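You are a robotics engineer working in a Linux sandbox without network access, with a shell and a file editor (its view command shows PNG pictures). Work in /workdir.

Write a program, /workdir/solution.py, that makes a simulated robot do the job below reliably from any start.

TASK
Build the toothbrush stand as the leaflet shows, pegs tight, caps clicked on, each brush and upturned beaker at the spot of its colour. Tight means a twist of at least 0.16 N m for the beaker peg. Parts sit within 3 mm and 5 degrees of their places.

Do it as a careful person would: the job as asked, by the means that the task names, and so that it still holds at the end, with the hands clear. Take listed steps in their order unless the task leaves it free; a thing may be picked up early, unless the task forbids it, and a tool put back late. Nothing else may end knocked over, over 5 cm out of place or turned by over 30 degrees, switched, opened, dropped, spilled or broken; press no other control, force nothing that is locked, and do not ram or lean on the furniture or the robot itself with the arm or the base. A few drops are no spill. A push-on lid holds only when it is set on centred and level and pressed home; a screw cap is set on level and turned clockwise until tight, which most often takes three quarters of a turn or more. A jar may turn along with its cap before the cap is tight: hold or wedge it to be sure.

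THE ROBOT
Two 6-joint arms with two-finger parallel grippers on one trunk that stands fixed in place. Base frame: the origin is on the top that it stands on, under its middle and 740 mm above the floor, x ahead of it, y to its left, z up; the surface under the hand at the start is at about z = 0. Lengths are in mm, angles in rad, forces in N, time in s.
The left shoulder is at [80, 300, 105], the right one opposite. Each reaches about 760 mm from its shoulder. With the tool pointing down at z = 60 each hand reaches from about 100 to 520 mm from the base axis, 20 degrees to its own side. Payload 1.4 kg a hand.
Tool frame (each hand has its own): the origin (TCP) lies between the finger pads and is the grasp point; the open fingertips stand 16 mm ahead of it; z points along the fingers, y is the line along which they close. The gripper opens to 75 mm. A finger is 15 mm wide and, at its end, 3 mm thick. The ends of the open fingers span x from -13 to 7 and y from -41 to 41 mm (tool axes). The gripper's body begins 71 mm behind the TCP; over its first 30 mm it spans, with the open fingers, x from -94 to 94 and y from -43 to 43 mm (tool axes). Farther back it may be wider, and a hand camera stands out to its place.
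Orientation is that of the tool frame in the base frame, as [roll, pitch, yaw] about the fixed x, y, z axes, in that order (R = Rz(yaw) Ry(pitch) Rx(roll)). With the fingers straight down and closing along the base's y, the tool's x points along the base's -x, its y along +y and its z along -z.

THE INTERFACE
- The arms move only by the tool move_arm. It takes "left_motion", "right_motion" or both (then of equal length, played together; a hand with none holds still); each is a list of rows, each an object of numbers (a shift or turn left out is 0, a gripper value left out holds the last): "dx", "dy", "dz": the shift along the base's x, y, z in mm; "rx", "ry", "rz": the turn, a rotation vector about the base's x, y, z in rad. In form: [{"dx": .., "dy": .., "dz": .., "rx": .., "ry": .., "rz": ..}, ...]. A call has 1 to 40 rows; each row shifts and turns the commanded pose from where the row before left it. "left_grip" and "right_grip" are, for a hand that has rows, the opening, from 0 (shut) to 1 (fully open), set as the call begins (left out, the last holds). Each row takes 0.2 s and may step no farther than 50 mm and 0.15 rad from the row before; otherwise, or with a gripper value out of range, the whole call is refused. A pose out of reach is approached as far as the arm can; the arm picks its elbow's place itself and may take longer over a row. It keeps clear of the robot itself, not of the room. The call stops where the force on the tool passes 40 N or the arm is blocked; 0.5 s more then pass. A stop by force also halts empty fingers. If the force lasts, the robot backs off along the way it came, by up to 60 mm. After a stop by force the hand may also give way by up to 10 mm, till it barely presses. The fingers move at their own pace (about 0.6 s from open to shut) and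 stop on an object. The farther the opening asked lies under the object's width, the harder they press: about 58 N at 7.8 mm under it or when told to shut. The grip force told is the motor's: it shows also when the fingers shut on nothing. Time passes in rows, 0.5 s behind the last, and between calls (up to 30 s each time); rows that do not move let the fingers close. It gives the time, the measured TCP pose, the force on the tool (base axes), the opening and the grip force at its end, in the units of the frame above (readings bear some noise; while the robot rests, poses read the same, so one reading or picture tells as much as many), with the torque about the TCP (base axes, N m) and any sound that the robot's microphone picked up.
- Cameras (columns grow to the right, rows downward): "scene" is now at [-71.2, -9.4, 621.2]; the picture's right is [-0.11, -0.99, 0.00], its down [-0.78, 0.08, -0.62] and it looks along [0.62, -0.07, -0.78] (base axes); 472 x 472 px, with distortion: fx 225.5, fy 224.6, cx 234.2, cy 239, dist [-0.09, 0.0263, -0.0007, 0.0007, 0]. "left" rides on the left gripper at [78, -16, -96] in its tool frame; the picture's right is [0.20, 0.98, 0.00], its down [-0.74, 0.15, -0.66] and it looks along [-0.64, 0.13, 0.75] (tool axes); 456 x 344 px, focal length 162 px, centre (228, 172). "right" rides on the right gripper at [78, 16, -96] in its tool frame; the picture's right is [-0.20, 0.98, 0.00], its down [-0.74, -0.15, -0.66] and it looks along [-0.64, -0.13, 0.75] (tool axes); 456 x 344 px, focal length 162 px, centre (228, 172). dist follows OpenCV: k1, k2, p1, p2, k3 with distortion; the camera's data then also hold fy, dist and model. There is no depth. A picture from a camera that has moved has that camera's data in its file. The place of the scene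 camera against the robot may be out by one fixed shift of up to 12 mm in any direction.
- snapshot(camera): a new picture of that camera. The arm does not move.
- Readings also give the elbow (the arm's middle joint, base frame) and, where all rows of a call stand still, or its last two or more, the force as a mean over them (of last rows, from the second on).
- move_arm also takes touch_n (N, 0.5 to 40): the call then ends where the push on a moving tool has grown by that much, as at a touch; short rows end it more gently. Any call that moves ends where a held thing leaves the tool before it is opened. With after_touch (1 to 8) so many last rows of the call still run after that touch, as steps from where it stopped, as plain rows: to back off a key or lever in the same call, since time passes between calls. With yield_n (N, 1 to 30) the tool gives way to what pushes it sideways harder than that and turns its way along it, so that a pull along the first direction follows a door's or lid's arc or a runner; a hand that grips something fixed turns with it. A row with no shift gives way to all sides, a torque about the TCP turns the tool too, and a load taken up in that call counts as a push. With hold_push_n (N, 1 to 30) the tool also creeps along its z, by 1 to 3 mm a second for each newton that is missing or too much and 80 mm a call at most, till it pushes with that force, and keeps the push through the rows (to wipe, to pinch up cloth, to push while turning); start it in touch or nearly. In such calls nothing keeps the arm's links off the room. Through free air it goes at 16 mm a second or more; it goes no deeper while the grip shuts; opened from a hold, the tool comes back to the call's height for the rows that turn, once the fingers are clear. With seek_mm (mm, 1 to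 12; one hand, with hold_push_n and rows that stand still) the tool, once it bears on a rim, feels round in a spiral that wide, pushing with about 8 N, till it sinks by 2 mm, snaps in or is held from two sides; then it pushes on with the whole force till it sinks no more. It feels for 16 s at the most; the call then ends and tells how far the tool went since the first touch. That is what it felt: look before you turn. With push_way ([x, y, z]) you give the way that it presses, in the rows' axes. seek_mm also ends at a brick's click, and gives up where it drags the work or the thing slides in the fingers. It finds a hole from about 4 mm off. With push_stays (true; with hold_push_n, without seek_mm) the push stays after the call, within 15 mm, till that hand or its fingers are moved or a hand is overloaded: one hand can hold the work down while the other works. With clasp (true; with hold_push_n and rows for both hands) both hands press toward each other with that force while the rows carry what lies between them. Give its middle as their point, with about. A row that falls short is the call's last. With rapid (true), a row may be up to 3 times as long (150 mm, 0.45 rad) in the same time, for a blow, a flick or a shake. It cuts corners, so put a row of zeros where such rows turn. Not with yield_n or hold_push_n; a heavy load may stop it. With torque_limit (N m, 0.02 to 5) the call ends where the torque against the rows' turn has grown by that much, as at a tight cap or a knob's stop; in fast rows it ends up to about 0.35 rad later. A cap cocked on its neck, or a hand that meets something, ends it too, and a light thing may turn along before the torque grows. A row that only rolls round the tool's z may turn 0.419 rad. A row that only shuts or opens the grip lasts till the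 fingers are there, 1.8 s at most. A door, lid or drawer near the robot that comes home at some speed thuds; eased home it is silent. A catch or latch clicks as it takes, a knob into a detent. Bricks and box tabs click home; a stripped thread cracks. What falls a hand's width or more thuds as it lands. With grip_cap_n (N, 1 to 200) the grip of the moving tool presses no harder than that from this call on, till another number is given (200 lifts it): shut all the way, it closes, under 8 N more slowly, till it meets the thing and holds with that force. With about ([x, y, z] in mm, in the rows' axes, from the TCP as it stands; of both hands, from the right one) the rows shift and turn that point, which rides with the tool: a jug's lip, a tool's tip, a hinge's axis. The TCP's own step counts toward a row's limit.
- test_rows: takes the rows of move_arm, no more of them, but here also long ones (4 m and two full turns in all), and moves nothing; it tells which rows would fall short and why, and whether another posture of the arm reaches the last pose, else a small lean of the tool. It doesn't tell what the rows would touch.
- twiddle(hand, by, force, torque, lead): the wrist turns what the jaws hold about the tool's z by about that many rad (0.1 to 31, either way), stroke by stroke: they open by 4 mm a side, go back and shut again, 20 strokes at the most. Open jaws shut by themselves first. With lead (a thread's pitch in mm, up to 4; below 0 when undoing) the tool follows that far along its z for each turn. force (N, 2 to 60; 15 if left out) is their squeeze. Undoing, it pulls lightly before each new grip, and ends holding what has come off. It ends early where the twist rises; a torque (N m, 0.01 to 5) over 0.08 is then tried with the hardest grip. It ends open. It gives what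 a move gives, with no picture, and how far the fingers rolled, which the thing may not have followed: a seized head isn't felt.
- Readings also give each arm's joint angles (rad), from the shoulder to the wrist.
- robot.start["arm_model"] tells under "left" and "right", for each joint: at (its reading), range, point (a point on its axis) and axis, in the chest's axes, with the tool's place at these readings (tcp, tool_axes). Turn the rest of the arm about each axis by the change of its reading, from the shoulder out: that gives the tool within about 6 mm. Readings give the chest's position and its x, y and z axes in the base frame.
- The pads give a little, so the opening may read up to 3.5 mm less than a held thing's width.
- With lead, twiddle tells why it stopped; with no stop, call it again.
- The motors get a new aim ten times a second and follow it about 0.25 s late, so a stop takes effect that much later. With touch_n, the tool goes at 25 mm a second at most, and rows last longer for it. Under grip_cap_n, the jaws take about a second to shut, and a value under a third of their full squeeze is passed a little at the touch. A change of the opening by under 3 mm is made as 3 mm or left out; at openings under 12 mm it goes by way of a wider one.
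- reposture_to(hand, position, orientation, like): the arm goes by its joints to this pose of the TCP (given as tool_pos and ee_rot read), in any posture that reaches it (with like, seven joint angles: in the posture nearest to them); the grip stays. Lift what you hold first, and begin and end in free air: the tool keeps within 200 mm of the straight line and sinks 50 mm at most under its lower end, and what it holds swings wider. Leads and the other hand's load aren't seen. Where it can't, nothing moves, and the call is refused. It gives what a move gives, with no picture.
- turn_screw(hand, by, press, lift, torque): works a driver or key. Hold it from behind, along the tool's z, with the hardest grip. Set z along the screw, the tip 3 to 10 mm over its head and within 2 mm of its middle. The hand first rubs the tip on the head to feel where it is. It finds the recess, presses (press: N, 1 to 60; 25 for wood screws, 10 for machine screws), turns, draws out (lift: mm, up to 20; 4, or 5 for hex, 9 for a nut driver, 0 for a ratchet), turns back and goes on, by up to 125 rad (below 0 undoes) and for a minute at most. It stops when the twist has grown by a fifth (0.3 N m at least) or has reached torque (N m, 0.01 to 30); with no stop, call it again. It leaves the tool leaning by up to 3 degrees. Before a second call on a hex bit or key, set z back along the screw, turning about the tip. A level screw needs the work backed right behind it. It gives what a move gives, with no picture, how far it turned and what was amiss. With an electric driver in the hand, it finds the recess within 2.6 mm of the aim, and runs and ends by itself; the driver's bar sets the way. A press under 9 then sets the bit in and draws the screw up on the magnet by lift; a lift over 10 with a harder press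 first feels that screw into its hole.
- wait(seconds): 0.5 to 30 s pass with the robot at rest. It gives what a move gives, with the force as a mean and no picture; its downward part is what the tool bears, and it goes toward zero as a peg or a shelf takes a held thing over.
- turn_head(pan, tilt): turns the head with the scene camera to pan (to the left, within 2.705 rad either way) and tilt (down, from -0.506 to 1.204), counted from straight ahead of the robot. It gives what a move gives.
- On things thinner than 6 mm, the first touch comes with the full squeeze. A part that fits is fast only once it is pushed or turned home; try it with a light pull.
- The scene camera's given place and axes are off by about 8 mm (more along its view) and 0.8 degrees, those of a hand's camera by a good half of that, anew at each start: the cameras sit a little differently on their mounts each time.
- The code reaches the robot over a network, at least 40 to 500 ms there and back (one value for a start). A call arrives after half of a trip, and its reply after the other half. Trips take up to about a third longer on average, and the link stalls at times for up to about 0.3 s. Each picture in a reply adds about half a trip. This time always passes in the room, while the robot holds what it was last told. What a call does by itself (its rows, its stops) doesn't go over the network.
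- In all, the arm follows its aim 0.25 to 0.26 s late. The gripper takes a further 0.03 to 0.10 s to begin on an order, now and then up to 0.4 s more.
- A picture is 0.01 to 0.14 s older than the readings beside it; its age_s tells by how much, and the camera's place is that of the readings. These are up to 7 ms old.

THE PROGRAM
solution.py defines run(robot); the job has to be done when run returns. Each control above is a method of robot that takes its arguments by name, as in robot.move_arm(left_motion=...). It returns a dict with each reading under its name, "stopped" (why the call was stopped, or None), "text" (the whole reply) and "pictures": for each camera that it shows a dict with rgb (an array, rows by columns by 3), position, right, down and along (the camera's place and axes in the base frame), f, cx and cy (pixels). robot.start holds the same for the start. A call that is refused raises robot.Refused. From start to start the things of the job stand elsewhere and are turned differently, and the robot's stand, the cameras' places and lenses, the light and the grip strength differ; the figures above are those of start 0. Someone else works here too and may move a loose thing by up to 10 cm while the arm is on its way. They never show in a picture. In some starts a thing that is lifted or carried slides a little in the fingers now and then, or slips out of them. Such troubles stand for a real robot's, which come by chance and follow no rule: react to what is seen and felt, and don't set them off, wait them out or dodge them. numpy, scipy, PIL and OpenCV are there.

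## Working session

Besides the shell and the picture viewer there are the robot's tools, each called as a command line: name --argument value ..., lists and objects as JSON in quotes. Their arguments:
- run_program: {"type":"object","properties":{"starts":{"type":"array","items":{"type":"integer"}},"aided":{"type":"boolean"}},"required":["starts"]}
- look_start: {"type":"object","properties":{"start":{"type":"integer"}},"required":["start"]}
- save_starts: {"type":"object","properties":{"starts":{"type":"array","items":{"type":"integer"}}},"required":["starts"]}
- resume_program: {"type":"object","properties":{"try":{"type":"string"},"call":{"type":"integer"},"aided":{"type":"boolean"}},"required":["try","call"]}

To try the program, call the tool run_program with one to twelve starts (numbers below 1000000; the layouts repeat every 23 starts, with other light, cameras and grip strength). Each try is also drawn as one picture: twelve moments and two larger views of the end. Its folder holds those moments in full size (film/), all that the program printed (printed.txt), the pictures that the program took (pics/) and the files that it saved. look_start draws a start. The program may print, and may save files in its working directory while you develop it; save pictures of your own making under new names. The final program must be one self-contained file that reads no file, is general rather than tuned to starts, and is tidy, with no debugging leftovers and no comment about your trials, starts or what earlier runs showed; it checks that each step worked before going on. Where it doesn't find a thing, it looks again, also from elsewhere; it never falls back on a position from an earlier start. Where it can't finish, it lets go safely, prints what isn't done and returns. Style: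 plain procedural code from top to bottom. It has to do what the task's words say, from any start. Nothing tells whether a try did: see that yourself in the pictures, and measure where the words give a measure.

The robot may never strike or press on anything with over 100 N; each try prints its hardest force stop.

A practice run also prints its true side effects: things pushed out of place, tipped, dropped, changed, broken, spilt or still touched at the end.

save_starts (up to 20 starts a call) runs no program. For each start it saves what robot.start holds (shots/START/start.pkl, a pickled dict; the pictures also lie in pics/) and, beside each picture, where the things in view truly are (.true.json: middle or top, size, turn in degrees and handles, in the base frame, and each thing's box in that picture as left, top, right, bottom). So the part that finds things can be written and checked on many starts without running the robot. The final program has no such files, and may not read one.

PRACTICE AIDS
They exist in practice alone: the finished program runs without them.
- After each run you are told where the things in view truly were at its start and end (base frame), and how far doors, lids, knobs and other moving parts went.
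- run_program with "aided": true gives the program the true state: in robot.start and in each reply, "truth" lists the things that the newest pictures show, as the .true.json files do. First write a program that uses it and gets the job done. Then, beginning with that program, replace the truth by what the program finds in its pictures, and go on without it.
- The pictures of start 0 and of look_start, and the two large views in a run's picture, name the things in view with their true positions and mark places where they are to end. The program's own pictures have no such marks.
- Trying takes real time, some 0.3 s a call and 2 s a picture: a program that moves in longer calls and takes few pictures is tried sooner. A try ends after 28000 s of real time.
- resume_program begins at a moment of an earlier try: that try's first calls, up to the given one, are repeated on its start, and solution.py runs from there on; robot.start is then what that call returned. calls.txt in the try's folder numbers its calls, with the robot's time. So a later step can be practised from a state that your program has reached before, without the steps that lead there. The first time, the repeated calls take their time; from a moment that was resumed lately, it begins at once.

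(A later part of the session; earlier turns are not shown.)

```bash
cd /workdir; cat src/g_plan.py src/h_move.py
```

```text
# ---------------------------------------------------------------- keeping clear

LEVERS = np.array([400, 400, 350, 230, 170, 110])
SIGHT = 40.0
PADDING = {"pedestal": 20, "mast": 5}
NOTHING = np.zeros((0, 4))


def other_arm(arm):
    return next(other for other in world.arms if other is not arm)


def distances(points, thing):
    """How far points are at least from a thing."""
    local = (points - thing.pose[:3, 3]) @ thing.pose[:3, :3]
    return np.min([(local @ solid.normals.T - solid.offsets).max(1) for solid in thing.solids if solid.role != "mark"], 0)


def obstacles():
    """The things that stand about, and the room over a fixture whose parts have not all been seen yet."""
    things = [thing for thing in world.things + world.fixed if thing.pose is not None and not thing.holder]
    for name, (holder, holes, depth) in FIXTURES.items():
        fixture = named(holder)[0]
        if fixture.pose is not None and any(thing.pose is None and not thing.handled for thing in named(name)):
            height = depth + KINDS[name].points[:, 2].max()
            things.append(Bag(name="room", pose=fixture.pose, solids=[box(0, 0, 0, height, 2 * holes[-1] + 30, 40)]))
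    return things


def load_of(arm):
    """Small balls along the edges of the held thing."""
    return np.pad(carry(arm.held.pose, arm.held.points), ((0, 0), (0, 1)), constant_values=2) if arm.held else NOTHING


def clearance(arm, joints, gap, load=NOTHING, ignoring=None, beside=None):
    """The least distance of the arm and its load from everything else, up to SIGHT.

    Large parts count as padded, and the wrist has to stay ahead of the shoulder's axis. The other arm is taken to be
    at rest, unless its joints are given as beside.
    """
    joints, other = np.asarray(joints), other_arm(arm)
    centres, radii = robot_balls(arm, joints, np.r_[hand_balls(arm, gap), load])
    radii[:len(LINK_BALLS + HAND_BALLS + CAMERA_BALLS)] += 4
    points, sizes = centres.reshape(-1, 3), np.tile(radii, len(joints))
    beyond_wrist = np.tile(np.arange(len(radii)) >= len(LINK_BALLS), len(joints))
    floor = 130 * any(thing.pose is None for thing in world.things)
    room = np.minimum(points[:, 2] - sizes - floor * beyond_wrist, SIGHT)
    for thing in obstacles():
        if thing is ignoring:
            continue
        corners = carry(thing.pose, np.concatenate([solid.corners for solid in thing.solids]))
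        near = np.flatnonzero(points[:, 2] - sizes < corners[:, 2].max() + SIGHT)
        for axis in (X, Y):
            near = near[np.abs(points[near, axis] - (corners[:, axis].max() + corners[:, axis].min()) / 2)
                        < np.ptp(corners[:, axis]) / 2 + sizes[near] + SIGHT]
        if thing is arm.pedestal:
            near = near[beyond_wrist[near]]
        padding = PADDING.get(thing.name, 0) * (sizes[near] > 10)
        room[near] = np.minimum(room[near], distances(points[near], thing) - sizes[near] - padding)
    far_centres, far_radii = robot_balls(other, other.rest if beside is None else beside,
                                         np.r_[hand_balls(other, FULL_GAP), load_of(other)])
    near = np.flatnonzero(((points > far_centres.min(0) - 150) & (points < far_centres.max(0) + 150)).all(1))
    if len(near):
        room[near] = np.minimum(room[near], (cdist(points[near], far_centres) - far_radii).min(1) - sizes[near] - 10)
    room, hand = room.reshape(len(joints), -1), slice(len(LINK_BALLS), None)
    for k in range(5):
        room[:, hand] = np.minimum(room[:, hand], norm(centres[:, hand] - centres[:, k:k + 1], axis=2) - radii[hand] - radii[k])
    outreach = np.sin(np.cumsum(joints[:, 1:4], 1) - [0, CRANK, 0]) @ [UPPER_ARM, FOREARM, WRIST]
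    return np.minimum(room.min(1), outreach - 30)


def travel(one, other):
    return norm((one - other) * LEVERS, axis=-1)


def route(arm, goal, gap):
    """Joint waypoints from where the arm is to the goal, or None: the shortest clear way through random postures."""
    ends, load, beside = np.array([arm.joints, goal]), load_of(arm), other_arm(arm).joints
    at_ends = clearance(arm, ends, gap, load, beside=beside)

    def clear(joints):
        needed = np.minimum(margin, (at_ends - 1.5 + 0.2 * np.maximum(travel(joints[:, None], ends) - 10, 0)).min(1))
        return clearance(arm, joints, gap, load, beside=beside) >= needed

    def passable(one, other):
        return clear(np.linspace(one, other, 5 + int(travel(one, other) / 14))).all()

    for count, spread, margin in ((0, 0, 20), (200, 0.3, 20), (500, 0.6, 20), (700, 0.6, 12), (900, 1.0, 12), (900, 0.6, 7)):
        nodes = ends[0] + np.clip(RANDOM.uniform(-0.3, 1.3, (count, 1)), 0, 1) * (ends[1] - ends[0])
        strays = RANDOM.normal(size=(count, 6)) * [0.7, 0.7, 0.7, 1, 1, 1.5] - [0, 0.5, 0.3, 0, 0, 0]
        nodes = np.clip(nodes + RANDOM.uniform(0.1, 1, (count, 1)) * spread * strays, LOWEST, HIGHEST)
        nodes = np.r_[ends, nodes[clear(nodes)]] if count else ends
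        costs, checked = travel(nodes[:, None], nodes) ** 2 + 1000, set()
        for _ in range(80):
            before = dijkstra(costs, indices=1, return_predecessors=True)[1]
            if before[0] < 0:
                break
            way = [0]
            while way[-1] != 1:
                way.append(before[way[-1]])
            blocked = [(a, b) for a, b in set(zip(way, way[1:])) - checked if not passable(nodes[a], nodes[b])]
            checked.update(zip(way, way[1:]))
            for a, b in blocked:
                costs[a, b] = costs[b, a] = 0
            if not blocked:
                kept = [0]
                while kept[-1] < len(way) - 1:
                    kept.append(next(k for k in range(len(way) - 1, 0, -1)
                                     if k == kept[-1] + 1 or passable(nodes[way[kept[-1]]], nodes[way[k]])))
                return nodes[way][kept]
    return None


# ---------------------------------------------------------------- moving

class Setback(Exception):
    """A step did not go as it should."""


class NoWay(Setback):
    """A posture cannot be reached; nothing has moved."""


def pose_in(reply, side):
    return pose_of(Rotation.from_euler("xyz", reply[side + "_ee_rot"]).as_matrix(), np.array(reply[side + "_tool_pos"]))


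def note_joints(arm, reading):
    """The motors' readings run ahead of the links by the backlash, on the side that they pull to."""
    joints = reading - BACKLASH * np.clip(2 * (arm.aim - reading) / FRICTION, -1, 1)
    let_wander(arm, norm(joints - arm.joints))
    arm.joints = joints


def note(arm, reply):
    arm.reply, arm.gap = reply, reply[arm.side + "_finger_gap"]
    tool = pose_in(reply, arm.side)
    if reply["stopped"]:
        arm.command = tool
    arm.aim = solve(arm.shoulder, arm.command)
    note_joints(arm, solve(arm.shoulder, tool))
    arm.clicked |= "snap" in reply["text"] or "click" in reply["text"]
    for cap in named("cap") if "pop" in reply["text"] else []:
        cap.place = None


def check_grip(arm):
    """Notices when a held thing has left the fingers."""
    thing = arm.held
    if thing and arm.reply["stopped"]:
        note(arm, world.robot.wait(seconds=1))
    if thing and arm.gap < arm.move.width - 6:
        arm.held = thing.holder = None
        lose(thing, tool_now(arm)[:3, 3])
        raise Setback("the %s slipped out of the fingers" % thing.name)


def take_command(arm):
    """Makes the commanded pose a known one again, after a call that shifted it by itself."""
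    arm.command = chain(arm.shoulder, np.clip(arm.joints + arm.lag.mean(0), LOWEST, HIGHEST))[6]
    try:
        note(arm, world.robot.reposture_to(hand=arm.side, position=arm.command[:3, 3].tolist(),
                                           orientation=Rotation.from_matrix(arm.command[:3, :3]).as_euler("xyz").tolist()))
    except world.robot.Refused:
        note(arm, world.robot.wait(seconds=0.5))


def send(arm, aims, gap=None, **options):
    """Commands joint angles, one row each unless it is too long. True if the call ran to its end."""
    rows = []
    for pose in chain(arm.shoulder, np.clip(aims, LOWEST - 0.058, HIGHEST + 0.058))[6]:
        last = rows[-1][1] if rows else arm.command
        step = np.r_[pose[:3, 3] - last[:3, 3], untwist(pose @ inv(last))[3:]]
        count = 1 + int(max(norm(step[:3]) / 49, norm(step[3:]) / 0.148))
        for k in range(1, count + 1):
            reached = pose_of(twist(step * k / count)[:3, :3] @ last[:3, :3], last[:3, 3] + step[:3] * k / count)
            rows.append((dict(zip(("dx", "dy", "dz", "rx", "ry", "rz"), (step / count).tolist())), reached))
    if gap is not None:
        options[arm.side + "_grip"] = float(np.clip(gap / FULL_GAP, 0, 1))
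    for first in range(0, len(rows), 40):
        options[arm.side + "_motion"] = [row for row, _ in rows[first:first + 40]]
        arm.command = rows[first:first + 40][-1][1]
        reply = world.robot.move_arm(**options)
        note(arm, reply)
        if "out of reach" in reply["text"]:
            take_command(arm)
        check_grip(arm)
        if reply["stopped"] or "out of reach" in reply["text"]:
            return False
    return True


def glide(arm, path, gap=None, free=True, **options):
    """Follows joint angles, each joint aimed ahead by what friction holds it back. In free air that lag is learnt."""
    start, aims, aim, anchor = arm.joints, [], arm.aim, arm.joints
    ways = np.zeros(6)
    for joints in path:
        moving = np.abs(joints - anchor) * LEVERS > np.where(np.sign(joints - anchor) == ways, 0, 0.6)
        ways = np.where(moving, np.sign(joints - anchor), ways)
        anchor = np.where(moving, joints, anchor)
        aim = np.where(moving, joints + np.where(ways > 0, arm.lag[1], arm.lag[0]), aim)
        aims.append(aim)
    done = send(arm, aims + aims[-1:] * 2, gap, **options)
    if done and free:
        for side, way in enumerate((-1, 1)):
            slid = (ways == way) & (way * (arm.joints - start) > 0.004)
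            lag = way * np.clip(way * (arm.aim - arm.joints), 0, 3 * FRICTION)
            arm.lag[side] += 0.4 * slid * (lag - arm.lag[side])
    print("      glide", ((arm.joints - path[-1]) * 1e3).round(1), ((arm.aim - arm.joints) * 1e3).round(1), ways, ((path[-1] - start) * 1e3).round(), weights(arm.joints).round(1), file=GLIDES)  # dev
    return done


def drive(arm, goal, gap=None):
    """Takes the arm round all known things to a posture."""
    way = route(arm, goal, arm.gap if gap is None else gap)
    if way is None:
        raise NoWay("no clear way for the %s arm" % arm.side)
    arm.parked = False
    legs = [a + (b - a) * np.sin(np.linspace(0, PI / 2, 4 + int(travel(a, b) / 45))[1:, None]) ** 2 for a, b in zip(way, way[1:])]
    if not glide(arm, np.concatenate(legs), gap):
        raise Setback("the %s arm was stopped on its way" % arm.side)


def park(arm):
    if not arm.parked:
        drive(arm, arm.rest)
        arm.parked, arm.watching = True, False


def go(arm, goal, gap=None):
    """Drives to a posture once the other arm has made way."""
    if arm.watching:
        park(arm)
    park(other_arm(arm))
    drive(arm, goal, gap)


def reach(arm, tool):
    joints = joints_for(arm, tool)
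    if np.isnan(joints).any():
        raise NoWay("out of the %s arm's reach" % arm.side)
    return joints


def between(start, goal, shares):
    """Poses on the straight way from one pose to another."""
    steps = np.array(shares)[:, None] * np.r_[goal[:3, 3] - start[:3, 3], untwist(goal @ inv(start))[3:]]
    return pose_of(twist(steps)[:, :3, :3] @ start[:3, :3], start[:3, 3] + steps[:, :3])


def slide(arm, goal, pace=6.0, gap=None, **options):
    """Moves the tool in a straight line, by about pace mm a row."""
    way = untwist(inv(tool_now(arm)) @ goal)
    count = 1 + int(max(norm(way[:3]), 150 * norm(way[3:])) / pace)
    return glide(arm, reach(arm, between(tool_now(arm), goal, np.arange(1, count + 1) / count)), gap, **options)


def back_off(arm, distance):
    """Draws the tool back along itself, as far as the arm reaches."""
    path = joints_for(arm, tool_now(arm) @ shift(z=-np.linspace(0, distance, 2 + int(distance / 6))[1:]), 0.058, 0.4)
    if not np.isnan(path).all():
        glide(arm, path[~np.isnan(path[:, 0])])


def levers(arm, joints, point):
    """How a point that rides on the tool moves with each joint."""
    frames = true_frames(arm, joints)
    return np.array([np.cross(frames[k][:3, AXES[k]], point - frames[k][:3, 3]) for k in range(6)])


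def swoop(arm, tool, point, beyond):
    """Comes down through a pose of the tool from just above it, with care for one point.

    Creeping joints stick and jump, so four of them get there first, all from one side, and only two do the descent.
    """
    joints, up = reach(arm, tool), np.zeros(6)
    up[2:4] = np.linalg.lstsq(levers(arm, joints, point)[2:4].T, [0, 0, 1], rcond=0.12)[0]
    aside = -0.01 * (up == 0)
    path = [joints + share * aside + height * up for share, height in ((1, 7), (1, 7), (0.5, 6))]
    glide(arm, path + [joints + height * up for height in np.linspace(5, -beyond, int(3 + beyond / 2))], free=False)


def rub(arm, path, point, force):
    """Follows joint angles while bearing down with a force at a point."""
    glide(arm, [joints + levers(arm, joints, point) @ [0, 0, -force] / STIFFNESS for joints in path], free=False)


def press(arm, pose, force, rows=6):
    """Aims so that the held thing, once at a pose, bears there with a force. A tremor keeps the joints from sticking."""
    joints = reach(arm, pose @ inv(arm.held.pose))
    aim = joints + arm.lag.mean(0) + levers(arm, joints, pose[:3, 3]) @ force / STIFFNESS
    size = (arm.lag[1] - arm.lag[0]) / 2 + [1, 0.5, 0.5, 2, 2, 1] / LEVERS
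    waves = np.sin(RANDOM.uniform(0, 2 * PI, 6) + np.arange(rows)[:, None] * RANDOM.uniform(1.3, 2.2, 6))
    send(arm, np.r_[aim + size * waves, [aim]])
```

```bash
cd /workdir; cat src/i_survey.py src/j_grasp.py
```

```text
# ---------------------------------------------------------------- looking round

def middle_of(thing, pose=None):
    return carry(thing.pose if pose is None else pose, thing.points.mean(0))


def find(thing, view, near=None, least=0):
    """Looks for a thing in a picture: in the holes that it may be in, else on the table."""
    for support, pose, joint in thing.haunts if view.arm else []:
        if support.pose is not None and try_guesses(thing, view, [support.pose @ pose], least, support):
            thing.joint = joint
            return True
    if thing.name in FIXTURES and not thing.handled:
        name, holes, depth = FIXTURES[thing.name]
        fixture, foot = named(name)[0], named("foot")[0]
        if fixture.pose is None or not view.arm or norm(fixture.pose[:3, 3] - eye_of(view)[0][:3, 3]) > 420:
            return False
        taken = [other.pose[:2, 3] for other in named(thing.name) if other.pose is not None]
        poses = [pose_of(foot.pose[:3, :3], carry(fixture.pose, [x, 0, depth])) for x in holes]
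        poses = [pose for pose in poses if all(norm(pose[:2, 3] - at) > 15 for at in taken)]
        return try_guesses(thing, view, poses, least, fixture)
    poses = guesses(thing, view, unexplained(view, stage(view)), thing.kind.rests[:None if thing.handled else 1])
    poses = [pose for pose in poses if near is None or norm(carry(pose, thing.points.mean(0)) - near) < 140]
    return try_guesses(thing, view, [pose for pose in poses if thing.name != "leaflet" or pose[:2, Y] @ pose[:2, 3] > 0], least)


def lose(thing, near):
    """Takes a thing off the map; the search for it begins near a point."""
    if thing.support:
        thing.haunts = [(thing.support, inv(thing.support.pose) @ thing.pose, thing.joint)]
    thing.pose, thing.place, thing.joint, thing.stops = None, None, JOINTS["table"], []
    thing.handled, thing.engaged = True, False
    world.unseen, world.interest = table_points(), near


def find_again(thing, view, least):
    """A thing that shows badly may have been moved; it stays where it is on the map unless it shows better close by."""
    group = [(part, part.pose) for part in [thing] + riders(thing)]
    for part, _ in group:
        part.pose = None
    before = group[0][1]
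    found = find(thing, view, carry(before, thing.points.mean(0)), least)
    for part, pose in group[found:]:
        part.pose = pose
        if found:
            pose = thing.pose @ inv(before) @ pose
            believe(part, pose, doubt_of(pose, 0.8, 0.3, 0.01, 0.03), thing)
    if found: print("moved", thing.name, carry(before, thing.points.mean(0)).round(), middle_of(thing).round())  # dev
    return found


def read_spots(view):
    """Adds up how much each spot on the foot looks like each paint."""
    seen = carry(expected(named("foot")[0], view)[0], SPOTS)
    pixels, scenery = pixels_of(view, seen), stage(view)
    free = (first_hits(scenery.things, seen)[0] > 0.99) & ~behind_arms(scenery, seen) \
        & (pixels > 3).all(1) & (pixels < np.array(view.rgb.shape[1::-1]) - 4).all(1)
    world.spots = world.spots + np.array([lookup(likeness(view, paint), pixels[None])[0] * free for paint in SPOT_PAINTS])


def study(view, first=()):
    """Learns what a picture has to tell: tracks the known things and looks for the missing ones."""
    eye, seen = eye_of(view)[0][:3, 3], {}
    known = [thing for thing in world.things if thing.pose is not None and not thing.holder and not any(thing is t for t in first)]
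    for thing in list(first) + sorted(known, key=lambda thing: (thing.name != "foot", norm(middle_of(thing) - eye))):
        if thing.name == "foot" or any(thing is t for t in first):
            seen[id(thing)] = track(thing, view, 0.8)
        elif not view.arm or norm(middle_of(thing) - eye) < 520:
            seen[id(thing)] = track(thing, view)
    if seen.get(id(named("foot")[0])):
        read_spots(view)
    missing = [thing for thing in world.things if thing.pose is None]
    for thing in missing:
        seen[id(thing)] = find(thing, view)
    if missing:
        pixels = pixels_of(view, carry(inv(eye_of(view)[0]), world.unseen))
        bare = cv2.erode(np.pad(likeness(view, "table")[2:-2, 2:-2], 2), np.ones((5, 5)))
        world.unseen = world.unseen[(lookup(bare, pixels[None])[0] < 0.4) | (norm(world.unseen - eye, axis=1) > 1000)] \
            if len(world.unseen) else world.unseen
    print("  look", view.arm.side if view.arm else "scene", " ".join("%s%s%s" % (t.name[:4], "" if seen[id(t)] else "!", "%d/%d" % (t.sighting.quality * 10, t.sighting.surprise) if t.sighting else "") for t in world.things if seen.get(id(t)) is not None and t.pose is not None))  # dev
    return [seen[id(thing)] for thing in first]


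def snap(camera):
    return view_of(camera, world.robot.snapshot(camera=camera)["pictures"][camera])


def lookouts(arm, targets, distance):
    """Clear postures from which the hand's camera sees one of the targets, ahead of the fingers."""
    count = 500
    targets = np.array(targets)[RANDOM.integers(len(targets), size=count)]
    outward = np.arctan2(*(targets - arm.shoulder[:3, 3]).T[1::-1]) + RANDOM.normal(0, 0.6, count)
    tools = shift(*targets.T) @ turn(Z, outward) @ turn(Y, PI - RANDOM.uniform(-0.1, 1.0, count)) \
        @ turn(Z, RANDOM.uniform(-1.4, 1.4, count)) @ shift(0, 0, 96 - distance * RANDOM.uniform(0.85, 1.25, count))
    joints = joints_for(arm, tools, 0, 0)
    joints = joints[~np.isnan(joints[:, 0])]
    return joints[clearance(arm, joints, FULL_GAP) > 30] if len(joints) else joints


def in_view(arm, joints, points, beside=None):
    """Which points lie in the free part of the hand camera's picture, unless something or the other arm hides them."""
    to_eye, other = inv(true_frames(arm, joints)[6] @ arm.mount.pose), other_arm(arm)
    centres, radii = robot_balls(other, other.rest if beside is None else beside, hand_balls(other, other.gap))
    x, y, z = carry(to_eye, points).T
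    inside = (np.abs(x) < 1.25 * z) & (y > -z) & (y < -0.2 * z) & (z < 480)
    things = [(thing, to_eye @ thing.pose) for thing in world.things + world.fixed if thing.pose is not None and not thing.holder]
    inside[inside] = first_hits(things, np.c_[x, y, z][inside])[0] > 1 - 25 / z[inside]
    return inside & ~behind_arms(Bag(centres=carry(to_eye, centres), radii=radii), np.c_[x, y, z])


def look_from(options):
    """Takes a picture from the first of some arms' postures that can be reached, and tells which that was."""
    for arm, joints in options[:6]:
        try:
            go(arm, joints)
        except NoWay:
            continue
        study(snap(arm.side))
        return arm
    return None


def look_closely(thing):
    """Looks at a thing from up to two other postures. True once it is seen."""
    outline = carry(thing.pose, thing.points)
    for _ in range(2):
        options = [(arm, joints) for arm in world.arms for joints in lookouts(arm, [middle_of(thing)], 250)[:40]]
        options.sort(key=lambda option: travel(option[1], option[0].joints) / 2000 - in_view(*option, outline).mean())
        thing.sighting = None
        if look_from(options) and convincing(thing.sighting):
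            return True
    return False


def calibrate(arm, count):
    """Views the foot from postures as unlike as can be, which shows the arm's errors."""
    foot, done, scale = named("foot")[0], [], np.array([2, 2, 2, 2, 2, 1])
    top = carry(foot.pose, foot.points[foot.points[:, 2] > 10])
    for _ in range(count):
        options = lookouts(arm, carry(foot.pose, [(x, 0, FOOT_TOP) for x in (-90, 0, 90)]), 290)
        novelty = np.minimum(cdist(options * scale, done).min(1), 1.6) if done else 0
        options = options[np.argsort(travel(options, arm.joints) / 600 - novelty)][:30]
        if look_from([(arm, joints) for joints in options if in_view(arm, joints, top).mean() > 0.55]):
            done.append(arm.joints * scale)


def table_points():
    grid = np.stack(np.meshgrid(np.arange(-300, 800, 30), np.arange(-800, 801, 30), 0), -1).reshape(-1, 3).astype(float)
    return np.array([point for point in grid if over_table(point)])


def likely_places(missing):
    """Points worth a look, with their worth: over a fixture whose parts are missing, else table not yet seen bare."""
    for name, (holder, holes, depth) in FIXTURES.items():
        fixture = named(holder)[0]
        if fixture.pose is not None and any(thing.name == name and not thing.handled for thing in missing):
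            heights = depth + np.array([0.4, 1]) * KINDS[name].points[:, 2].max()
            return carry(fixture.pose, [(x, 0, z) for x in holes for z in heights]), np.ones(2 * len(holes))
    known = [thing for thing in world.things + world.fixed if thing.pose is not None and not thing.holder]
    world.unseen = world.unseen[np.min([distances(world.unseen + [0, 0, 5], thing) for thing in known], 0) > 15]
    if len(world.unseen) < 5:
        world.unseen = table_points()
    return world.unseen, np.exp(-(norm(world.unseen - world.interest, axis=1) / 400) ** 2)


def explore(wanted):
    """Looks round until the wanted things are found."""
    for count in range(17):
        missing = [thing for thing in wanted if thing.pose is None]
        if not missing:
            return
        if count == 16:
            raise Setback("could not find: " + ", ".join(thing.name for thing in missing))
        points, worth = likely_places(missing)
        options = [(arm, joints) for arm in world.arms
                   for joints in lookouts(arm, RANDOM.choice(points, 50, p=worth / worth.sum()), 300)[:40]]
        options.sort(key=lambda option: -worth @ in_view(*option, points)
                     / (1500 + travel(option[1], option[0].joints) + RANDOM.uniform(0, 600)))
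        arm = look_from(options)
        if arm:
            world.unseen = world.unseen[~in_view(arm, arm.joints, world.unseen)]
        study(snap("scene"))


def rise(arm):
    """Lifts the hand straight up from where it starts, leaning it outward as far as the wrist needs."""
    tool = tool_now(arm)
    path = joints_for(arm, shift(z=np.linspace(15, max(235 - tool[2, 3], 15), 8)) @ tool, lean=0.9)
    if not np.isnan(path[0, 0]):
        glide(arm, path[~np.isnan(path[:, 0])], FULL_GAP)
    arm.rest = arm.joints


def choose_rest(arm):
    """A folded posture, swung out of the other arm's way if there is room."""
    swings = np.arange(-1.0, 1.3, 0.1)
    options = np.array([[-arm.sign * swing, -0.45, 1.5, 1.25, 0, 0] for swing in swings])
    arm.rest = options[np.argmax(clearance(arm, options, FULL_GAP) - 8 * np.abs(swings - 0.5))]


def survey():
    pictures, foot = world.robot.start["pictures"], named("foot")[0]
    for arm in world.arms:
        view = view_of(arm.side, pictures[arm.side])
        track(view.hands[arm.side], view)
    view = view_of("scene", pictures["scene"])
    map_table(view)
    world.unseen = table_points()
    study(view)
    for arm in world.arms:
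        rise(arm)
    view = snap("scene")
    map_table(view)
    study(view)
    if foot.pose is None:
        raise Setback("could not find the foot")
    back = carry(inv(foot.pose), np.c_[world.table, 0 * world.table[:, 0]])[:, 1].max()
    print("back", back)  # dev
    world.fixed.append(Bag(name="wall", paint=None, holder=None, pose=foot.pose,
                           solids=[box(0, back + 50, 0, 900, 2000, 100), box(0, back - 80, 0, 220, 2000, 160)]))
    world.interest = foot.pose[:3, 3]
    for arm in world.arms:
        choose_rest(arm)
        go(arm, arm.rest)
        arm.parked = True
    study(snap("scene"))
    for arm in world.arms:
        calibrate(arm, 4)
        study(snap("scene"))
    explore(world.things)
    anchor = foot.pose

    def measure():
        slopes = np.zeros((6, len(world.covariance)))
        slopes[:, foot.slot] = np.diag(10 / MODEL_ERROR)
        return untwist(inv(anchor) @ foot.pose) * 10 / MODEL_ERROR, slopes
    absorb(measure)


# ---------------------------------------------------------------- choosing grasps

def grasps_of(kind):
    """All ways to hold a kind of thing, by hold and tilt, and by the turn about its z."""
    if kind.grasps is None:
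        x, z, width, reach, tilt = np.array([hold + (tilt,) for hold in kind.holds for tilt in np.arange(-24, 24) * PI / 24]).T
        poses = turn(Z, np.arange(kind.turns) * 2 * PI / kind.turns) \
            @ (shift(x, 0, z) @ turn(Y, tilt) @ turn(X, PI) @ shift(z=-reach))[:, None]
        points = carry(inv(poses), kind.points)
        ahead, across, depth = np.moveaxis(points, -1, 0)
        cuts = np.array(FINGER_CUTS)[::-1]
        between = (depth < 16) & (ahead < 10) & (ahead > np.interp(depth, cuts[:, 0], cuts[:, 2]) - 2)
        balls = np.array(HAND_BALLS + CAMERA_BALLS + [(x, -y, z, r) for x, y, z, r in CAMERA_BALLS])
        fits = ((np.abs(across) * between).max(2) < width[:, None] / 2 + 1.5) \
            & ((norm(points[..., None, :] - balls[:, :3], axis=-1) - balls[:, 3]).min((2, 3)) > 4)
        kind.grasps = Bag(poses=poses, tilt=tilt, width=width, back=np.maximum(28 - (depth * between).min(2), 40),
                          cost=np.where(fits, np.abs(x)[:, None] / 100, np.inf))
    return kind.grasps


def assess(arm, thing, pose, joint):
    """The cost of each grasp for taking a thing from a pose or leaving it there."""
    grasps = grasps_of(thing.kind)
    tools = pose @ grasps.poses
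    tilt = grasps.tilt[:, None]
    allowed = (tools[..., 2, 2] < -0.2) & (tilt > joint.tilts[0] - 0.01) & (tilt < joint.tilts[1] + 0.01)
    costs = np.where(allowed, grasps.cost + joint.care * np.abs(tilt), np.inf)
    k = np.nonzero(costs < np.inf)
    stations = [shift(z=height) @ tools[k] for height in (0, 8, joint.lift / 2, joint.lift)] \
        + [tools[k] @ shift(z=-share * grasps.back[k]) for share in (0.5, 1)]
    joints = joints_for(arm, np.array(stations), -LEEWAY, np.array([0, 0, 0.03, 0.1, 0.1, 0.2])[:, None])
    reached = ~np.isnan(joints).any((0, 2))
    strain = 0.3 * joints[0, :, 4] ** 2 + 0.05 * joints[0, :, 5] ** 2 + 8 * np.maximum(0.75 - joints[..., 2].min(0), 0) \
        + 8 * np.maximum(np.abs(joints[..., 4:]).max(0) - HIGHEST[4:] + 0.2, 0).sum(1)
    costs[k] += np.where(reached, 0.5 * (1 + tools[k][:, 2, 2]) + strain, np.inf)
    for width in np.unique(grasps.width[k[0][reached]]):
        some = reached & (grasps.width[k[0]] == width)
        room = clearance(arm, joints[:, some].reshape(-1, 6), width + 2 * SPARE, ignoring=thing).reshape(6, -1)
        costs[k[0][some], k[1][some]] += np.where(room.min(0) > 0.5, (2 / (np.maximum(room, 0) + 1)).sum(0), np.inf)
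    return costs


def site(thing, pose, joint, blocked=()):
    """A pose of a thing with the costs of both arms. Grasps that its symmetry makes alike count as their best one.

    On its stud, a peg costs the more the fewer of them there are, as the strokes get short.
    """
    costs = np.array([assess(arm, thing, pose, joint) for arm in world.arms])
    for side, hold, copy in blocked:
        costs[side, max(hold - 1, 0):hold + 2, copy] += 1
        costs[side, hold, copy] += 2
    if joint is JOINTS["peg"]:
        costs += 40 / np.maximum((costs < np.inf).sum(2, keepdims=True), 1)
    costs = costs.reshape(2, costs.shape[1], thing.kind.symmetry, -1)
    return Bag(pose=pose, joint=joint, costs=costs.min(2), copies=costs.argmin(2))


def stopovers(thing, count):
    """Where a thing could be set down to be gripped anew: at random on bare table, or a brush in the rack."""
    others = [other for other in obstacles() if other is not thing]
    if thing.name == "brush":
        _, holes, depth = FIXTURES["brush"]
        for pose in named("rack")[0].pose @ shift(np.array(holes), 0, depth):
            if all(norm(other.pose[:3, 3] - pose[:3, 3]) > 15 for other in named("brush") if other.pose is not None):
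                yield from ((pose @ turn(Z, yaw), JOINTS["rack"]) for yaw in np.arange(8) * PI / 4)
    points = table_points()
    points = points[np.min([distances(points + [0, 0, 5], other) for other in others], 0) > 50]
    nearness = np.exp(-(norm(points - named("foot")[0].pose[:3, 3], axis=1) / 220) ** 2)
    for point in RANDOM.choice(points, count, p=nearness / nearness.sum()):
        rest = thing.kind.rests[RANDOM.integers(len(thing.kind.rests))]
        pose = shift(*point) @ turn(Z, RANDOM.uniform(-PI, PI)) @ shift(*-carry(rest, thing.points).mean(0)[:2]) @ rest
        outline = carry(pose, thing.points)
        if min(distances(outline, other).min() for other in others) > 25 and all(over_table(p, 60) for p in outline[::10]):
            yield pose, JOINTS["table"]


def plan(thing, place, count):
    """The first move on the cheapest way to a place on the foot, with stopovers unless count is 0; or None."""
    foot = named("foot")[0]
    if thing.engaged and norm(thing.pose[:3, 3] - (foot.pose @ place)[:3, 3]) > 20:
        return None
    sites = [site(thing, thing.pose, thing.joint, thing.missed), site(thing, foot.pose @ place, JOINTS[thing.name])]
    if not all((entry.costs < np.inf).any() for entry in sites):
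        return None
    sites += [site(thing, *stop) for stop in thing.stops + (list(stopovers(thing, count)) if count and not thing.engaged else [])]
    table = np.array([entry.costs.ravel() for entry in sites])
    moves = np.array([(row + table).min(1) for row in table]) + 5
    totals, onward = dijkstra(np.where(moves < np.inf, moves, 0), indices=1, return_predecessors=True)
    if totals[0] == np.inf:
        return None
    start, end, later = sites[0], sites[onward[0]], onward[onward[0]]
    k = np.unravel_index((start.costs + end.costs).argmin(), start.costs.shape)
    grasps, period = grasps_of(thing.kind), start.costs.shape[2]
    which, turns = (k[1], start.copies[k] * period + k[2]), end.copies[k] - start.copies[k]
    support = foot if end is sites[1] else named("rack")[0] if end.joint is JOINTS["rack"] else None
    goal = end.pose @ turn(Z, turns * 2 * PI / thing.kind.symmetry)
    return Bag(thing=thing, arm=world.arms[k[0]], key=(k[0],) + which, grasp=grasps.poses[which], back=grasps.back[which],
               width=grasps.width[k[1]], opening=grasps.width[k[1]] + 2 * SPARE, tilt=grasps.tilt[k[1]],
               support=support, goal=inv(support.pose) @ goal if support else goal, joint=end.joint,
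               place=place if end is sites[1] else None, cost=totals[0], retries=0,
               stops=[(sites[later].pose, sites[later].joint)] if later > 1 else [])


def choose(tasks):
    """The best next move for any of some things with their places."""
    for count in (0, 60, 150, 300):
        moves = []
        for thing, place in tasks:
            moves += filter(None, [plan(thing, place, count)])
            if moves and count:
                break
        if moves:
            return min(moves, key=lambda move: move.cost)
    raise Setback("no way to take the %s to its place" % tasks[0][0].name)
```

```bash
cd /workdir; sed -n 1,250p src/k_steps.py
```

```text
# ---------------------------------------------------------------- taking and setting down

def look(arm, *first):
    """Looks with the hand, and before that with the other one if it keeps watch. Tells what the better picture shows."""
    helper = other_arm(arm)
    watched = study(snap(helper.side), first) if helper.watching else [None] * len(first)
    return [other or own for other, own in zip(watched, study(snap(arm.side), first))]


def set_gap(arm, gap, **options):
    send(arm, [arm.aim], gap, **options)


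def relax(arm):
    """Aims the joints at where they are, so that the hand presses on nothing."""
    send(arm, [arm.joints + arm.lag.mean(0)])


def approach(move):
    """Brings the open fingers round a thing, looking at it twice on the way."""
    thing, arm = move.thing, move.arm
    planned = thing.pose @ move.grasp
    go(arm, reach(arm, planned @ shift(z=-move.back)), move.opening)
    for back in (move.back, 12):
        if back < move.back:
            slide(arm, thing.pose @ move.grasp @ shift(z=-back))
        loosen(thing, 0.15 * play_of(thing))
        if look(arm, thing)[0] is False and back == move.back:
            lose(thing, middle_of(thing))
            raise Setback("the %s is not where it was" % thing.name)
        miss = untwist(inv(planned) @ thing.pose @ move.grasp)
        if norm(miss[:3]) > 8 or norm(miss[3:]) > 0.15:
            back_off(arm, move.back - back)
            raise Setback("the %s lies elsewhere than thought" % thing.name)
    goal, lead = thing.pose @ move.grasp, np.zeros(3)
    for attempt in range(4):
        if attempt:
            slide(arm, shift(*lead) @ goal @ shift(z=-12))
        slide(arm, shift(*lead) @ goal, 4)
        miss = untwist(inv(tool_now(arm)) @ goal)
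        print("    reach", miss[:3].round(1))  # dev
        if norm(miss[:3] / [2.5, 3.5, 3]) < 1:
            break
        lead += 0.4 * goal[:3, :3] @ np.clip(miss[:3], -6, 6)
    return miss


def pick(move):
    thing, arm = move.thing, move.arm
    thing.missed.append(move.key)
    reached = norm(approach(move)[:3]) < 6
    if reached:
        set_gap(arm, 0, grip_cap_n=thing.kind.squeeze)
    print("    gap", arm.gap, arm.reply[arm.side + "_grasp_force"])  # dev
    if not reached or not -4.5 < arm.gap - move.width < 3:
        set_gap(arm, move.opening)
        back_off(arm, move.back)
        raise Setback("the fingers did not close on the %s" % thing.name)
    move.origin = Bag(goal=thing.pose, joint=thing.joint, support=thing.support)
    if thing.support:
        move.origin.goal = inv(thing.support.pose) @ thing.pose
    thing.haunts = [(end.support, end.goal, end.joint) for end in (move.origin, move) if end.support]
    pose = twist(untwist(inv(tool_now(arm)) @ thing.pose @ move.grasp) * [1, 0, 1, 0, 1, 0]) @ inv(move.grasp)
    believe(thing, pose, adjoint(inv(pose)) * [0.8, 0.4, 0.8, 0.008, 0.008, 0.008])
    arm.held, arm.move, thing.holder, thing.handled = thing, move, arm, True
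    if not thing.engaged:
        slide(arm, shift(z=thing.joint.lift) @ tool_now(arm))
        check_held(arm)


def check_held(arm, slack=0.02):
    thing = arm.held
    loosen(thing, slack * play_of(thing))
    look(arm, thing)
    print("    held", untwist(thing.pose @ arm.move.grasp).round(3), arm.gap)  # dev


def hand_over(arm):
    """Counts the held thing as resting where it is now; if that is at its goal, then upright and at the goal's height."""
    move, thing, joint = arm.move, arm.held, arm.move.joint
    pose, goal = tool_now(arm) @ thing.pose, goal_of(move)
    if np.abs(misses(arm)).max() < 5:
        pose = pose_of(goal[:3, :3], np.r_[middle_of(thing, pose)[:2] - middle_of(thing, goal)[:2], 0] + goal[:3, 3])
        root = doubt_of(pose, 1 + joint.play[0], 0.7, 0.008 + joint.play[1], 0.02 + joint.play[2], thing.points.mean(0))
    else:
        root = doubt_of(pose, 4, 4, 0.05, 0.05)
    arm.held = thing.holder = None
    believe(thing, pose, root, move.support)
    thing.joint, thing.stops = joint, move.stops


def let_go(arm):
    relax(arm)
    if arm.held:
        hand_over(arm)
    set_gap(arm, arm.move.opening)
    back_off(arm, arm.move.back)


# ---------------------------------------------------------------- fitting things into their places

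def goal_of(move):
    return move.support.pose @ move.goal if move.support else move.goal


def tool_for(arm, height):
    """The tool's pose that has the held thing at a height over its goal."""
    return shift(z=height) @ goal_of(arm.move) @ inv(arm.held.pose)


def misses(arm):
    """Where the held thing's ends are, counted from where the goal has them."""
    ends = arm.move.joint.ends
    return carry(tool_now(arm) @ arm.held.pose, ends) - carry(goal_of(arm.move), ends)


def height(arm):
    return misses(arm)[:, 2].max()


def bring(arm, lift):
    """Carries the held thing to a height over its goal, which may have been moved meanwhile."""
    for _ in range(4):
        go(arm, reach(arm, tool_for(arm, lift)))
        check_held(arm)
        if np.abs(misses(arm) - [0, 0, lift]).max() < 12:
            return
    raise Setback("could not bring the %s over its place" % arm.held.name)


def keep_watch(arm):
    """Posts the other hand where its camera sees from the side how the held thing goes in, if there is such a place."""
    helper, goal, lift = other_arm(arm), goal_of(arm.move), arm.move.joint.lift
    tools = np.array([tool_for(arm, height) for height in (lift, lift / 2, 0)] + [tool_for(arm, 0) @ shift(z=-arm.move.back)])
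    stations = joints_for(arm, tools, 0.3)
    points = carry(goal, [(0, 0, z) for z in np.linspace(0, lift + 50, 9)])
    options = np.concatenate([lookouts(helper, points[2:-2], distance) for distance in (230, 290)])
    for station in stations[~np.isnan(stations[:, 0])]:
        options = options[clearance(helper, options, FULL_GAP, beside=station) > 20] if len(options) else options

    def worth(joints):
        ray = points[4] - (true_frames(helper, joints)[6] @ helper.mount.pose)[:3, 3]
        seen = in_view(helper, joints, points, stations[0]).mean() + in_view(helper, joints, points[:5], stations[2]).mean()
        return seen * (0.5 + abs(unit(ray) @ tools[0, :3, Y])) / (300 + norm(ray))

    for joints in sorted(options[:150], key=worth, reverse=True)[:4]:
        try:
            drive(helper, joints)
        except NoWay:
            continue
        helper.watching = True
        print("    watch %d options, worth %.2f" % (len(options), 500 * worth(joints)), (true_frames(helper, joints)[6] @ helper.mount.pose)[:3, 3].round())  # dev
        return


def draw_out(arm, rim):
    if misses(arm)[:, 2].min() < rim - 2:
        press(arm, shift(z=rim + 4) @ goal_of(arm.move), [0, 0, 0], 4)
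    slide(arm, tool_for(arm, rim + 7), 4, free=False)


def tip_in(arm, rim):
    """The dish dips a corner into the recess, slides to the end wall, lowers its long edge and slides to the side wall."""
    goal, (length, width, _) = goal_of(arm.move), arm.held.points.max(0)
    for end, side in RANDOM.permutation([(-1, -1), (-1, 1), (1, -1), (1, 1)]):
        corner = shift(length * end, width * side)
        poses = [goal @ shift(-back * end, -aside * side, rim - 3) @ corner @ turn(Y, end * pitch) @ turn(X, -side * 0.12) @ inv(corner)
                 for back, aside, pitch in ((6, 4, 0.05), (0, 4, 0.05), (0, 4, 0), (0, 0, 0))]
        if not np.isnan(joints_for(arm, np.array(poses) @ inv(arm.held.pose), lean=0)).any():
            break
    slide(arm, shift(z=8) @ poses[0] @ inv(arm.held.pose))
    slide(arm, poses[0] @ inv(arm.held.pose), 2, free=False)
    state(arm, "entry %d %d" % (end, side))  # dev
    for pose, force in zip(poses[1:] + [goal], [(1.2, 0, -1.5), (0.9, 0, -2), (0, 1.6, -2), (0, 0.6, -3)]):
        press(arm, pose, goal[:3, :3] @ (np.array(force) * [end, side, 1]))
        state(arm, "tip")  # dev


def pass_rim(arm, rim):
    """Tries an opening, along a widening spiral, until the held thing goes in.

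    Where it lands on something firm, the landing shows how far the arm strays. The pins sway and show nothing.
    """
    move, joint, lead, phase = arm.move, arm.move.joint, np.zeros(3), RANDOM.uniform(0, 2 * PI)
    long, firm = len(joint.ends) > 1, joint is not JOINTS["bridge"] and joint is not JOINTS["cap"]
    depth = 6 if joint.deep else 3.5
    for attempt in range(8 if joint is JOINTS["dish"] else 16):
        if attempt:
            draw_out(arm, rim)
        else:
            slide(arm, tool_for(arm, rim + 6))
        if long or attempt % 2 == 0:
            check_held(arm)
        stray = carry(turn(Z, phase + 2.4 * attempt), [joint.spiral * np.sqrt(attempt), 0, 0])
        if joint is JOINTS["dish"]:
            tip_in(arm, rim)
        else:
            swoop(arm, shift(*lead + stray) @ tool_for(arm, rim), goal_of(move)[:3, 3] + [0, 0, rim], depth + 2 * joint.deep)
        if long and height(arm) < rim - 0.5:
            check_held(arm, 0.25)
        state(arm, "peck")  # dev
        lead -= 0.6 * firm * np.clip(misses(arm).mean(0) - stray, -3, 3) * [1, 1, 0]
        if rim - depth - 0.5 < height(arm) < (rim - 1.5 if joint is JOINTS["bridge"] else np.inf):
            press(arm, shift(*stray) @ shift(z=rim - depth - 2.5) @ goal_of(move), [0, 0, -1])
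            if long and height(arm) < rim - 2:
                check_held(arm, 0.1)
            state(arm, "rub")  # dev
        if height(arm) < rim - depth:
            return
    draw_out(arm, rim)
    raise Setback("the %s does not go in" % arm.held.name)


def set_down(arm):
    slide(arm, tool_for(arm, 8))
    slide(arm, tool_for(arm, -1.5), 2.5, free=False)
    state(arm, "down")  # dev


def centre(arm):
    """Lands a loosely fitting thing, and lands it anew until it is in the middle of its play."""
    def miss():
        return (tool_now(arm) @ arm.held.pose - goal_of(arm.move))[:3] @ [0, 0, 85, 1] * [1, 1, 0]

    lead = np.zeros(3)
    slide(arm, tool_for(arm, 7))
    check_held(arm)
    for _ in range(6):
        swoop(arm, shift(*lead) @ tool_for(arm, 0), carry(goal_of(arm.move), [0, 0, 85]), 2)
        lead -= 0.5 * np.clip(miss(), -3, 3)
        state(arm, "centre %s" % miss().round(1))  # dev
        check_held(arm)
        state(arm, "      seen %s" % miss().round(1))  # dev
        if norm(miss()) < 1.1 and height(arm) < 2:
            break


def push_home(arm):
    for force in (2, 4, 7):
        press(arm, goal_of(arm.move), [0, 0, -force])
        state(arm, "home")  # dev
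        if height(arm) < 1.5:
            break


def click_on(arm):
    for force in (7, 14, 19, 24, 29, 35, 42):
        if not arm.clicked:
```

```bash
cd /workdir; sed -n 251,500p src/k_steps.py; cat src/y_setup.py src/z_run.py
```

```text
            press(arm, goal_of(arm.move), [0, 0, -force], 4)
            state(arm, "click")  # dev
    press(arm, goal_of(arm.move), [0, 0, -2], 3)
    print("clicked", arm.clicked, height(arm).round(1))  # dev
    if not (arm.clicked or arm.held.engaged):
        raise Setback("the cap does not click on")


def round_peg(arm, angles):
    """The postures that have the hand on the peg, turned clockwise by some angles."""
    return joints_for(arm, goal_of(arm.move) @ turn(Z, -angles) @ shift(z=1) @ arm.move.grasp, 0.02, 0.05)


def turn_peg(arm, angles, force):
    """Turns the peg while pressing on it, which keeps the foot from turning along. Gives the twist."""
    rub(arm, round_peg(arm, angles), goal_of(arm.move)[:3, 3], force)
    print("    turn %.2f twist %.2f gap %.1f" % (angles[-1], arm.reply[arm.side + "_wrist_torque"][Z], arm.gap), ((tool_now(arm) @ inv(arm.move.grasp) @ shift(z=88))[:3, 3] - carry(goal_of(arm.move), [0, 0, 88])).round(1), np.round(arm.reply[arm.side + "_force"]), "t=%.0f" % world.robot.time)  # dev
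    return arm.reply[arm.side + "_wrist_torque"][Z]


def stroke_of(arm):
    """The angles through which the hand has room to turn round the peg."""
    angles = np.arange(-30, 31) * 0.135
    path = round_peg(arm, angles)
    free = ~np.isnan(path[:, 0])
    free[free] = clearance(arm, path[free], arm.move.opening, ignoring=arm.move.thing) > 0
    runs = label(free)[0]
    angles = angles[free & (runs == runs[np.argmin(np.abs(angles) + 10 * ~free)])]
    if len(angles) < 7:
        raise Setback("no room to turn the peg")
    return angles


def grip_peg(arm, squeeze):
    set_gap(arm, 0, grip_cap_n=squeeze)
    if arm.gap < arm.move.width - 6:
        raise Setback("the fingers did not close on the peg")


def tighten(arm, start):
    """Turns on in small steps with the hardest grip. True once the peg bears well over the twist that is asked."""
    grip_peg(arm, 200)
    return any(turn_peg(arm, np.array([angle]), 13) > 3.5 * TIGHT for angle in start + 0.045 * np.arange(1, 14))


def screw_on(arm):
    """Runs the peg down stroke by stroke, in a grip that slips when it seats, and then tightens it."""
    move, angles = arm.move, stroke_of(arm)
    stroke, turned, snug, twists = angles[angles > 0], 0, False, []
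    while turned < 2 * THREAD:
        if snug or turned > 1.1 * THREAD:
            if tighten(arm, angles[0]):
                return
            stroke, turned = stroke[5:], turned + 0.6
        grip_peg(arm, 15)
        for part in np.array_split(stroke, 1 + len(stroke) // 16) if len(stroke) else []:
            twists.append(turn_peg(arm, part, 5))
            turned += 0.135 * len(part)
            snug = twists[-1] > min(np.median(twists) + 0.09, 2 * TIGHT) or arm.gap < move.width - 4
            if snug:
                break
        send(arm, [arm.joints + arm.lag.mean(0)] * 2, move.opening)
        path = round_peg(arm, angles)
        glide(arm, path[:1 + travel(path, arm.joints).argmin()][::-1])
        if turned < 8:
            look(arm)
            glide(arm, round_peg(arm, angles[:1]))
        stroke = angles[1:]
    raise Setback("the peg does not get tight")


def deliver(arm):
    thing, joint = arm.held, arm.move.joint
    arm.clicked = False
    if not thing.engaged:
        bring(arm, joint.lift)
    if joint.deep:
        keep_watch(arm)
    for rim in [] if thing.engaged else joint.rims:
        pass_rim(arm, rim)
    if joint is JOINTS["cap"]:
        click_on(arm)
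    elif joint is JOINTS["peg"]:
        if thing.engaged:
            arm.move.goal = arm.move.origin.goal
        press(arm, goal_of(arm.move), [0, 0, -3])
        hand_over(arm)
        thing.engaged = True
        try:
            screw_on(arm)
        except Setback:
            let_go(arm)
            raise
    elif joint.play[0] < 0.8:
        push_home(arm)
    elif arm.move.place is None:
        set_down(arm)
    else:
        centre(arm)
    let_go(arm)


# ---------------------------------------------------------------- the job

def sits(thing, sideways, yaw=PI):
    """Whether a thing, as last seen, sits upright at its place on the foot, to within some mm and rad."""
    rest = named("foot")[0].pose @ thing.place
    miss, lean = middle_of(thing) - middle_of(thing, rest), norm(thing.pose[:3, Z] - rest[:3, Z])
    turned = abs(untwist(inv(rest) @ thing.pose)[5]) if thing.kind.symmetry == 1 else 0
    if yaw < PI: print("placed", thing.name, thing.paint, miss.round(1), "%.3f yaw %.2f" % (lean, untwist(inv(rest) @ thing.pose)[5]), thing.sighting and "q %.2f" % thing.sighting.quality, "t=%.0f" % world.robot.time)  # dev
    return norm(miss[:2]) < sideways and abs(miss[Z]) < 3.5 and lean < 0.085 and turned < yaw


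def check_placed(thing):
    """Opens a place again if a second look bears out that the thing sits badly. A loose part may need only setting right."""
    limits = (2.1, 0.5) if thing.joint.deep and thing.tries < 4 else (4.5, 1.0)
    if not sits(thing, *limits):
        loosen(thing, 0.3 * play_of(thing))
        seen = look_closely(thing)
        if not (seen and sits(thing, *limits)):
            thing.engaged = seen and thing.joint.deep and sits(thing, 6)
            thing.place = None
            raise Setback("the %s does not sit right" % thing.name)


def finish(move):
    """Takes the held thing to its goal and looks whether it sits there, unless its click or its twist has shown that."""
    thing, arm, joint = move.thing, move.arm, move.joint
    deliver(arm)
    if joint is JOINTS["cap"] or joint is JOINTS["peg"]:
        thing.place, thing.engaged = move.place, True
    elif not (look(arm, thing)[0] or look_closely(thing)):
        lose(thing, middle_of(thing))
        raise Setback("the %s is not where it was set down" % thing.name)
    elif move.place is not None:
        thing.place, thing.engaged, thing.tries = move.place, True, thing.tries + 1
        check_placed(thing)
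    if move.place is not None and joint.play[0] < 0.8:
        believe(thing, goal_of(move), doubt_of(goal_of(move), joint.play[0], 0.2, *joint.play[1:]), move.support)
    if move.place is not None or move.goal is not move.origin.goal:
        thing.missed = []
    park(other_arm(arm))


def carry_on(arm):
    """After a setback with a thing in the hand: tries once more, then puts it back, and at last just lets go."""
    move = arm.move
    move.retries += 1
    if move.retries > 3 or arm.held.engaged:
        return let_go(arm)
    if move.retries > 1:
        move.goal, move.joint, move.support = move.origin.goal, move.origin.joint, move.origin.support
        move.place, move.stops = None, []
    finish(move)


def open_tasks():
    """The things that could go to the open places of the first step that has any."""
    for step in world.steps:
        tasks = [(thing, place) for name, paint, place in step if not any(thing.place is place for thing in named(name))
                 for thing in named(name) if thing.place is None and paint in (None, thing.paint)]
        if tasks:
            return tasks
    return []


def inspect():
    """Looks the stand over from both sides. The places of loose parts that have shifted are open again."""
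    parts = named("beaker") + named("brush")
    for thing in parts:
        loosen(thing, doubt_of(thing.pose, 1, 0.5, 0.015, 0.05, thing.points.mean(0)))
    for arm in world.arms:
        calibrate(arm, 1)
    for thing in parts:
        check_placed(thing)


def advance():
    """Makes the next move of the job. False when none is left."""
    study(snap("scene"))
    for arm in world.arms:
        if arm.held:
            carry_on(arm)
            return True
    explore(world.things)
    if not open_tasks():
        inspect()
    if not open_tasks():
        return False
    move = choose(open_tasks())
    print("move", move.thing.name, move.thing.paint, move.arm.side, "tilt %.0f cost %.1f" % (np.degrees(move.tilt), move.cost), goal_of(move)[:3, 3].round(), "t=%.0f" % world.robot.time)  # dev
    pick(move)
    finish(move)
    foot = named("foot")[0]
    loosen(foot, doubt_of(foot.pose, 0.2, 0, 0, 0.001))
    return True


def build():
    setbacks = 0
    while setbacks < PATIENCE:
        checkpoint()  # dev
        try:
            if not advance():
                return
        except (Setback, world.robot.Refused) as setback:
            print("Setback:", setback)
            setbacks += 1
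    raise Setback("too many setbacks")


def withdraw():
    """Sets down what is still held and takes both hands away from the stand."""
    for arm in 3 * world.arms:
        try:
            if arm.held:
                arm.move.retries = max(arm.move.retries, 1)
                carry_on(arm)
            park(arm)
        except (Setback, world.robot.Refused) as setback:
            print("Setback:", setback)


def places():
    """The steps of the leaflet: each a list of a kind of thing, its paint if that matters, and its place on the foot."""
    brushes, beakers = linear_sum_assignment(-world.spots[:4, :4])[1], linear_sum_assignment(-world.spots[4:, 4:])[1] + 4
    return [[("dish", None, shift(z=14.5))], [("post", None, shift(x, 0, 7.5)) for x in (-SOCKET_X, SOCKET_X)],
            [("bridge", None, shift(z=100.8))], [("cap", None, shift(x, 0, 112.8)) for x in (-SOCKET_X, SOCKET_X)],
            [("peg", None, shift(x, 0, FOOT_TOP)) for x in (-STUD_X, STUD_X)],
            [("beaker", paint, shift(SPOTS[k, 0], 0, 32.6)) for paint, k in zip(SPOT_PAINTS[4:], beakers)],
            [("brush", paint, shift(SPOTS[k, 0], 0, 17.7)) for paint, k in zip(SPOT_PAINTS, brushes)]]


def set_up(robot):
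    start = robot.start
    world.robot = robot
    square = np.array([(-18, -17, 90), (18, -17, 90), (18, 17, 90), (-18, 17, 90)])
    mast = [cone(0, 0, 0, 45, 108, 104), box(0, 0, 45, 100, 76, 66), loft(square, square + [-210, 0, 610])]
    world.fixed.append(Bag(name="mast", paint="dark", solids=mast, pose=shift(), holder=None))
    for side, sign in (("left", -1), ("right", 1)):
        tool, shoulder = pose_in(start, side), shift(60, -300 * sign, 105)
        mount, joints = inv(tool) @ given_pose(start["pictures"][side]), solve(shoulder, tool)
        offsets, sags = [0.01, 0.015, 0.025, 0.045, 0.02, 0.045], [0, 0.001, 0.002, 0.005, 0.01, 0]
        pedestal = Bag(name="pedestal", paint="dark", pose=shift(*shoulder[:2, 3]), holder=None,
                       solids=[box(0, 0, 0, 8, 84, 206), cone(0, 0, 8, 145, 96, 110)])
        world.fixed.append(pedestal)
        world.arms.append(Bag(
            side=side, sign=sign, shoulder=shoulder, pedestal=pedestal, given_mount=mount, command=tool,
            joints=joints, aim=joints, rest=joints, parked=True, watching=False, lag=np.outer([-1, 1], FRICTION),
            gap=start[side + "_finger_gap"], held=None, reply=start, clicked=False,
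            errors=np.r_[np.zeros(6), 0, 0.001, 0.003, 0.005, 0.02, 0, np.zeros(6)],
            slot=add_unknowns(np.r_[offsets, sags, WANDER]),
            base=add_frame(shoulder @ turn(Y, -0.013), [9, 4, 4, 0.008, 0.01, 0.005]),
            mount=add_frame(mount, [4.5, 4.5, 5, 0.008, 0.008, 0.008])))
    world.scene = add_frame(np.eye(4), [10, 10, 12, 0.02, 0.02, 0.02])
    for name, paint in INVENTORY:
        kind = KINDS[name]
        world.things.append(add_frame(None, [0] * 6, name=name, paint=paint, kind=kind, solids=kind.solids,
                                      points=kind.points, coarse=kind.coarse, vague=kind.vague,
                                      loose=bool(kind.holds) or name == "foot", holder=None, handled=False, engaged=False,
                                      place=None, support=None, sighting=None, tries=0, missed=[], stops=[], haunts=[],
                                      joint=JOINTS[FIXTURES[name][0] if name in FIXTURES else "table"]))


def run(robot):
    set_up(robot)
    try:
        survey()
        world.steps = places()
        build()
    except (Setback, robot.Refused) as setback:
        print("Giving up:", setback)
    withdraw()
    undone = [thing.paint + " " + thing.name for thing in world.things if thing.kind.holds and thing.place is None]
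    print("Not done: " + ", ".join(undone) if undone else "The stand is built.")
```

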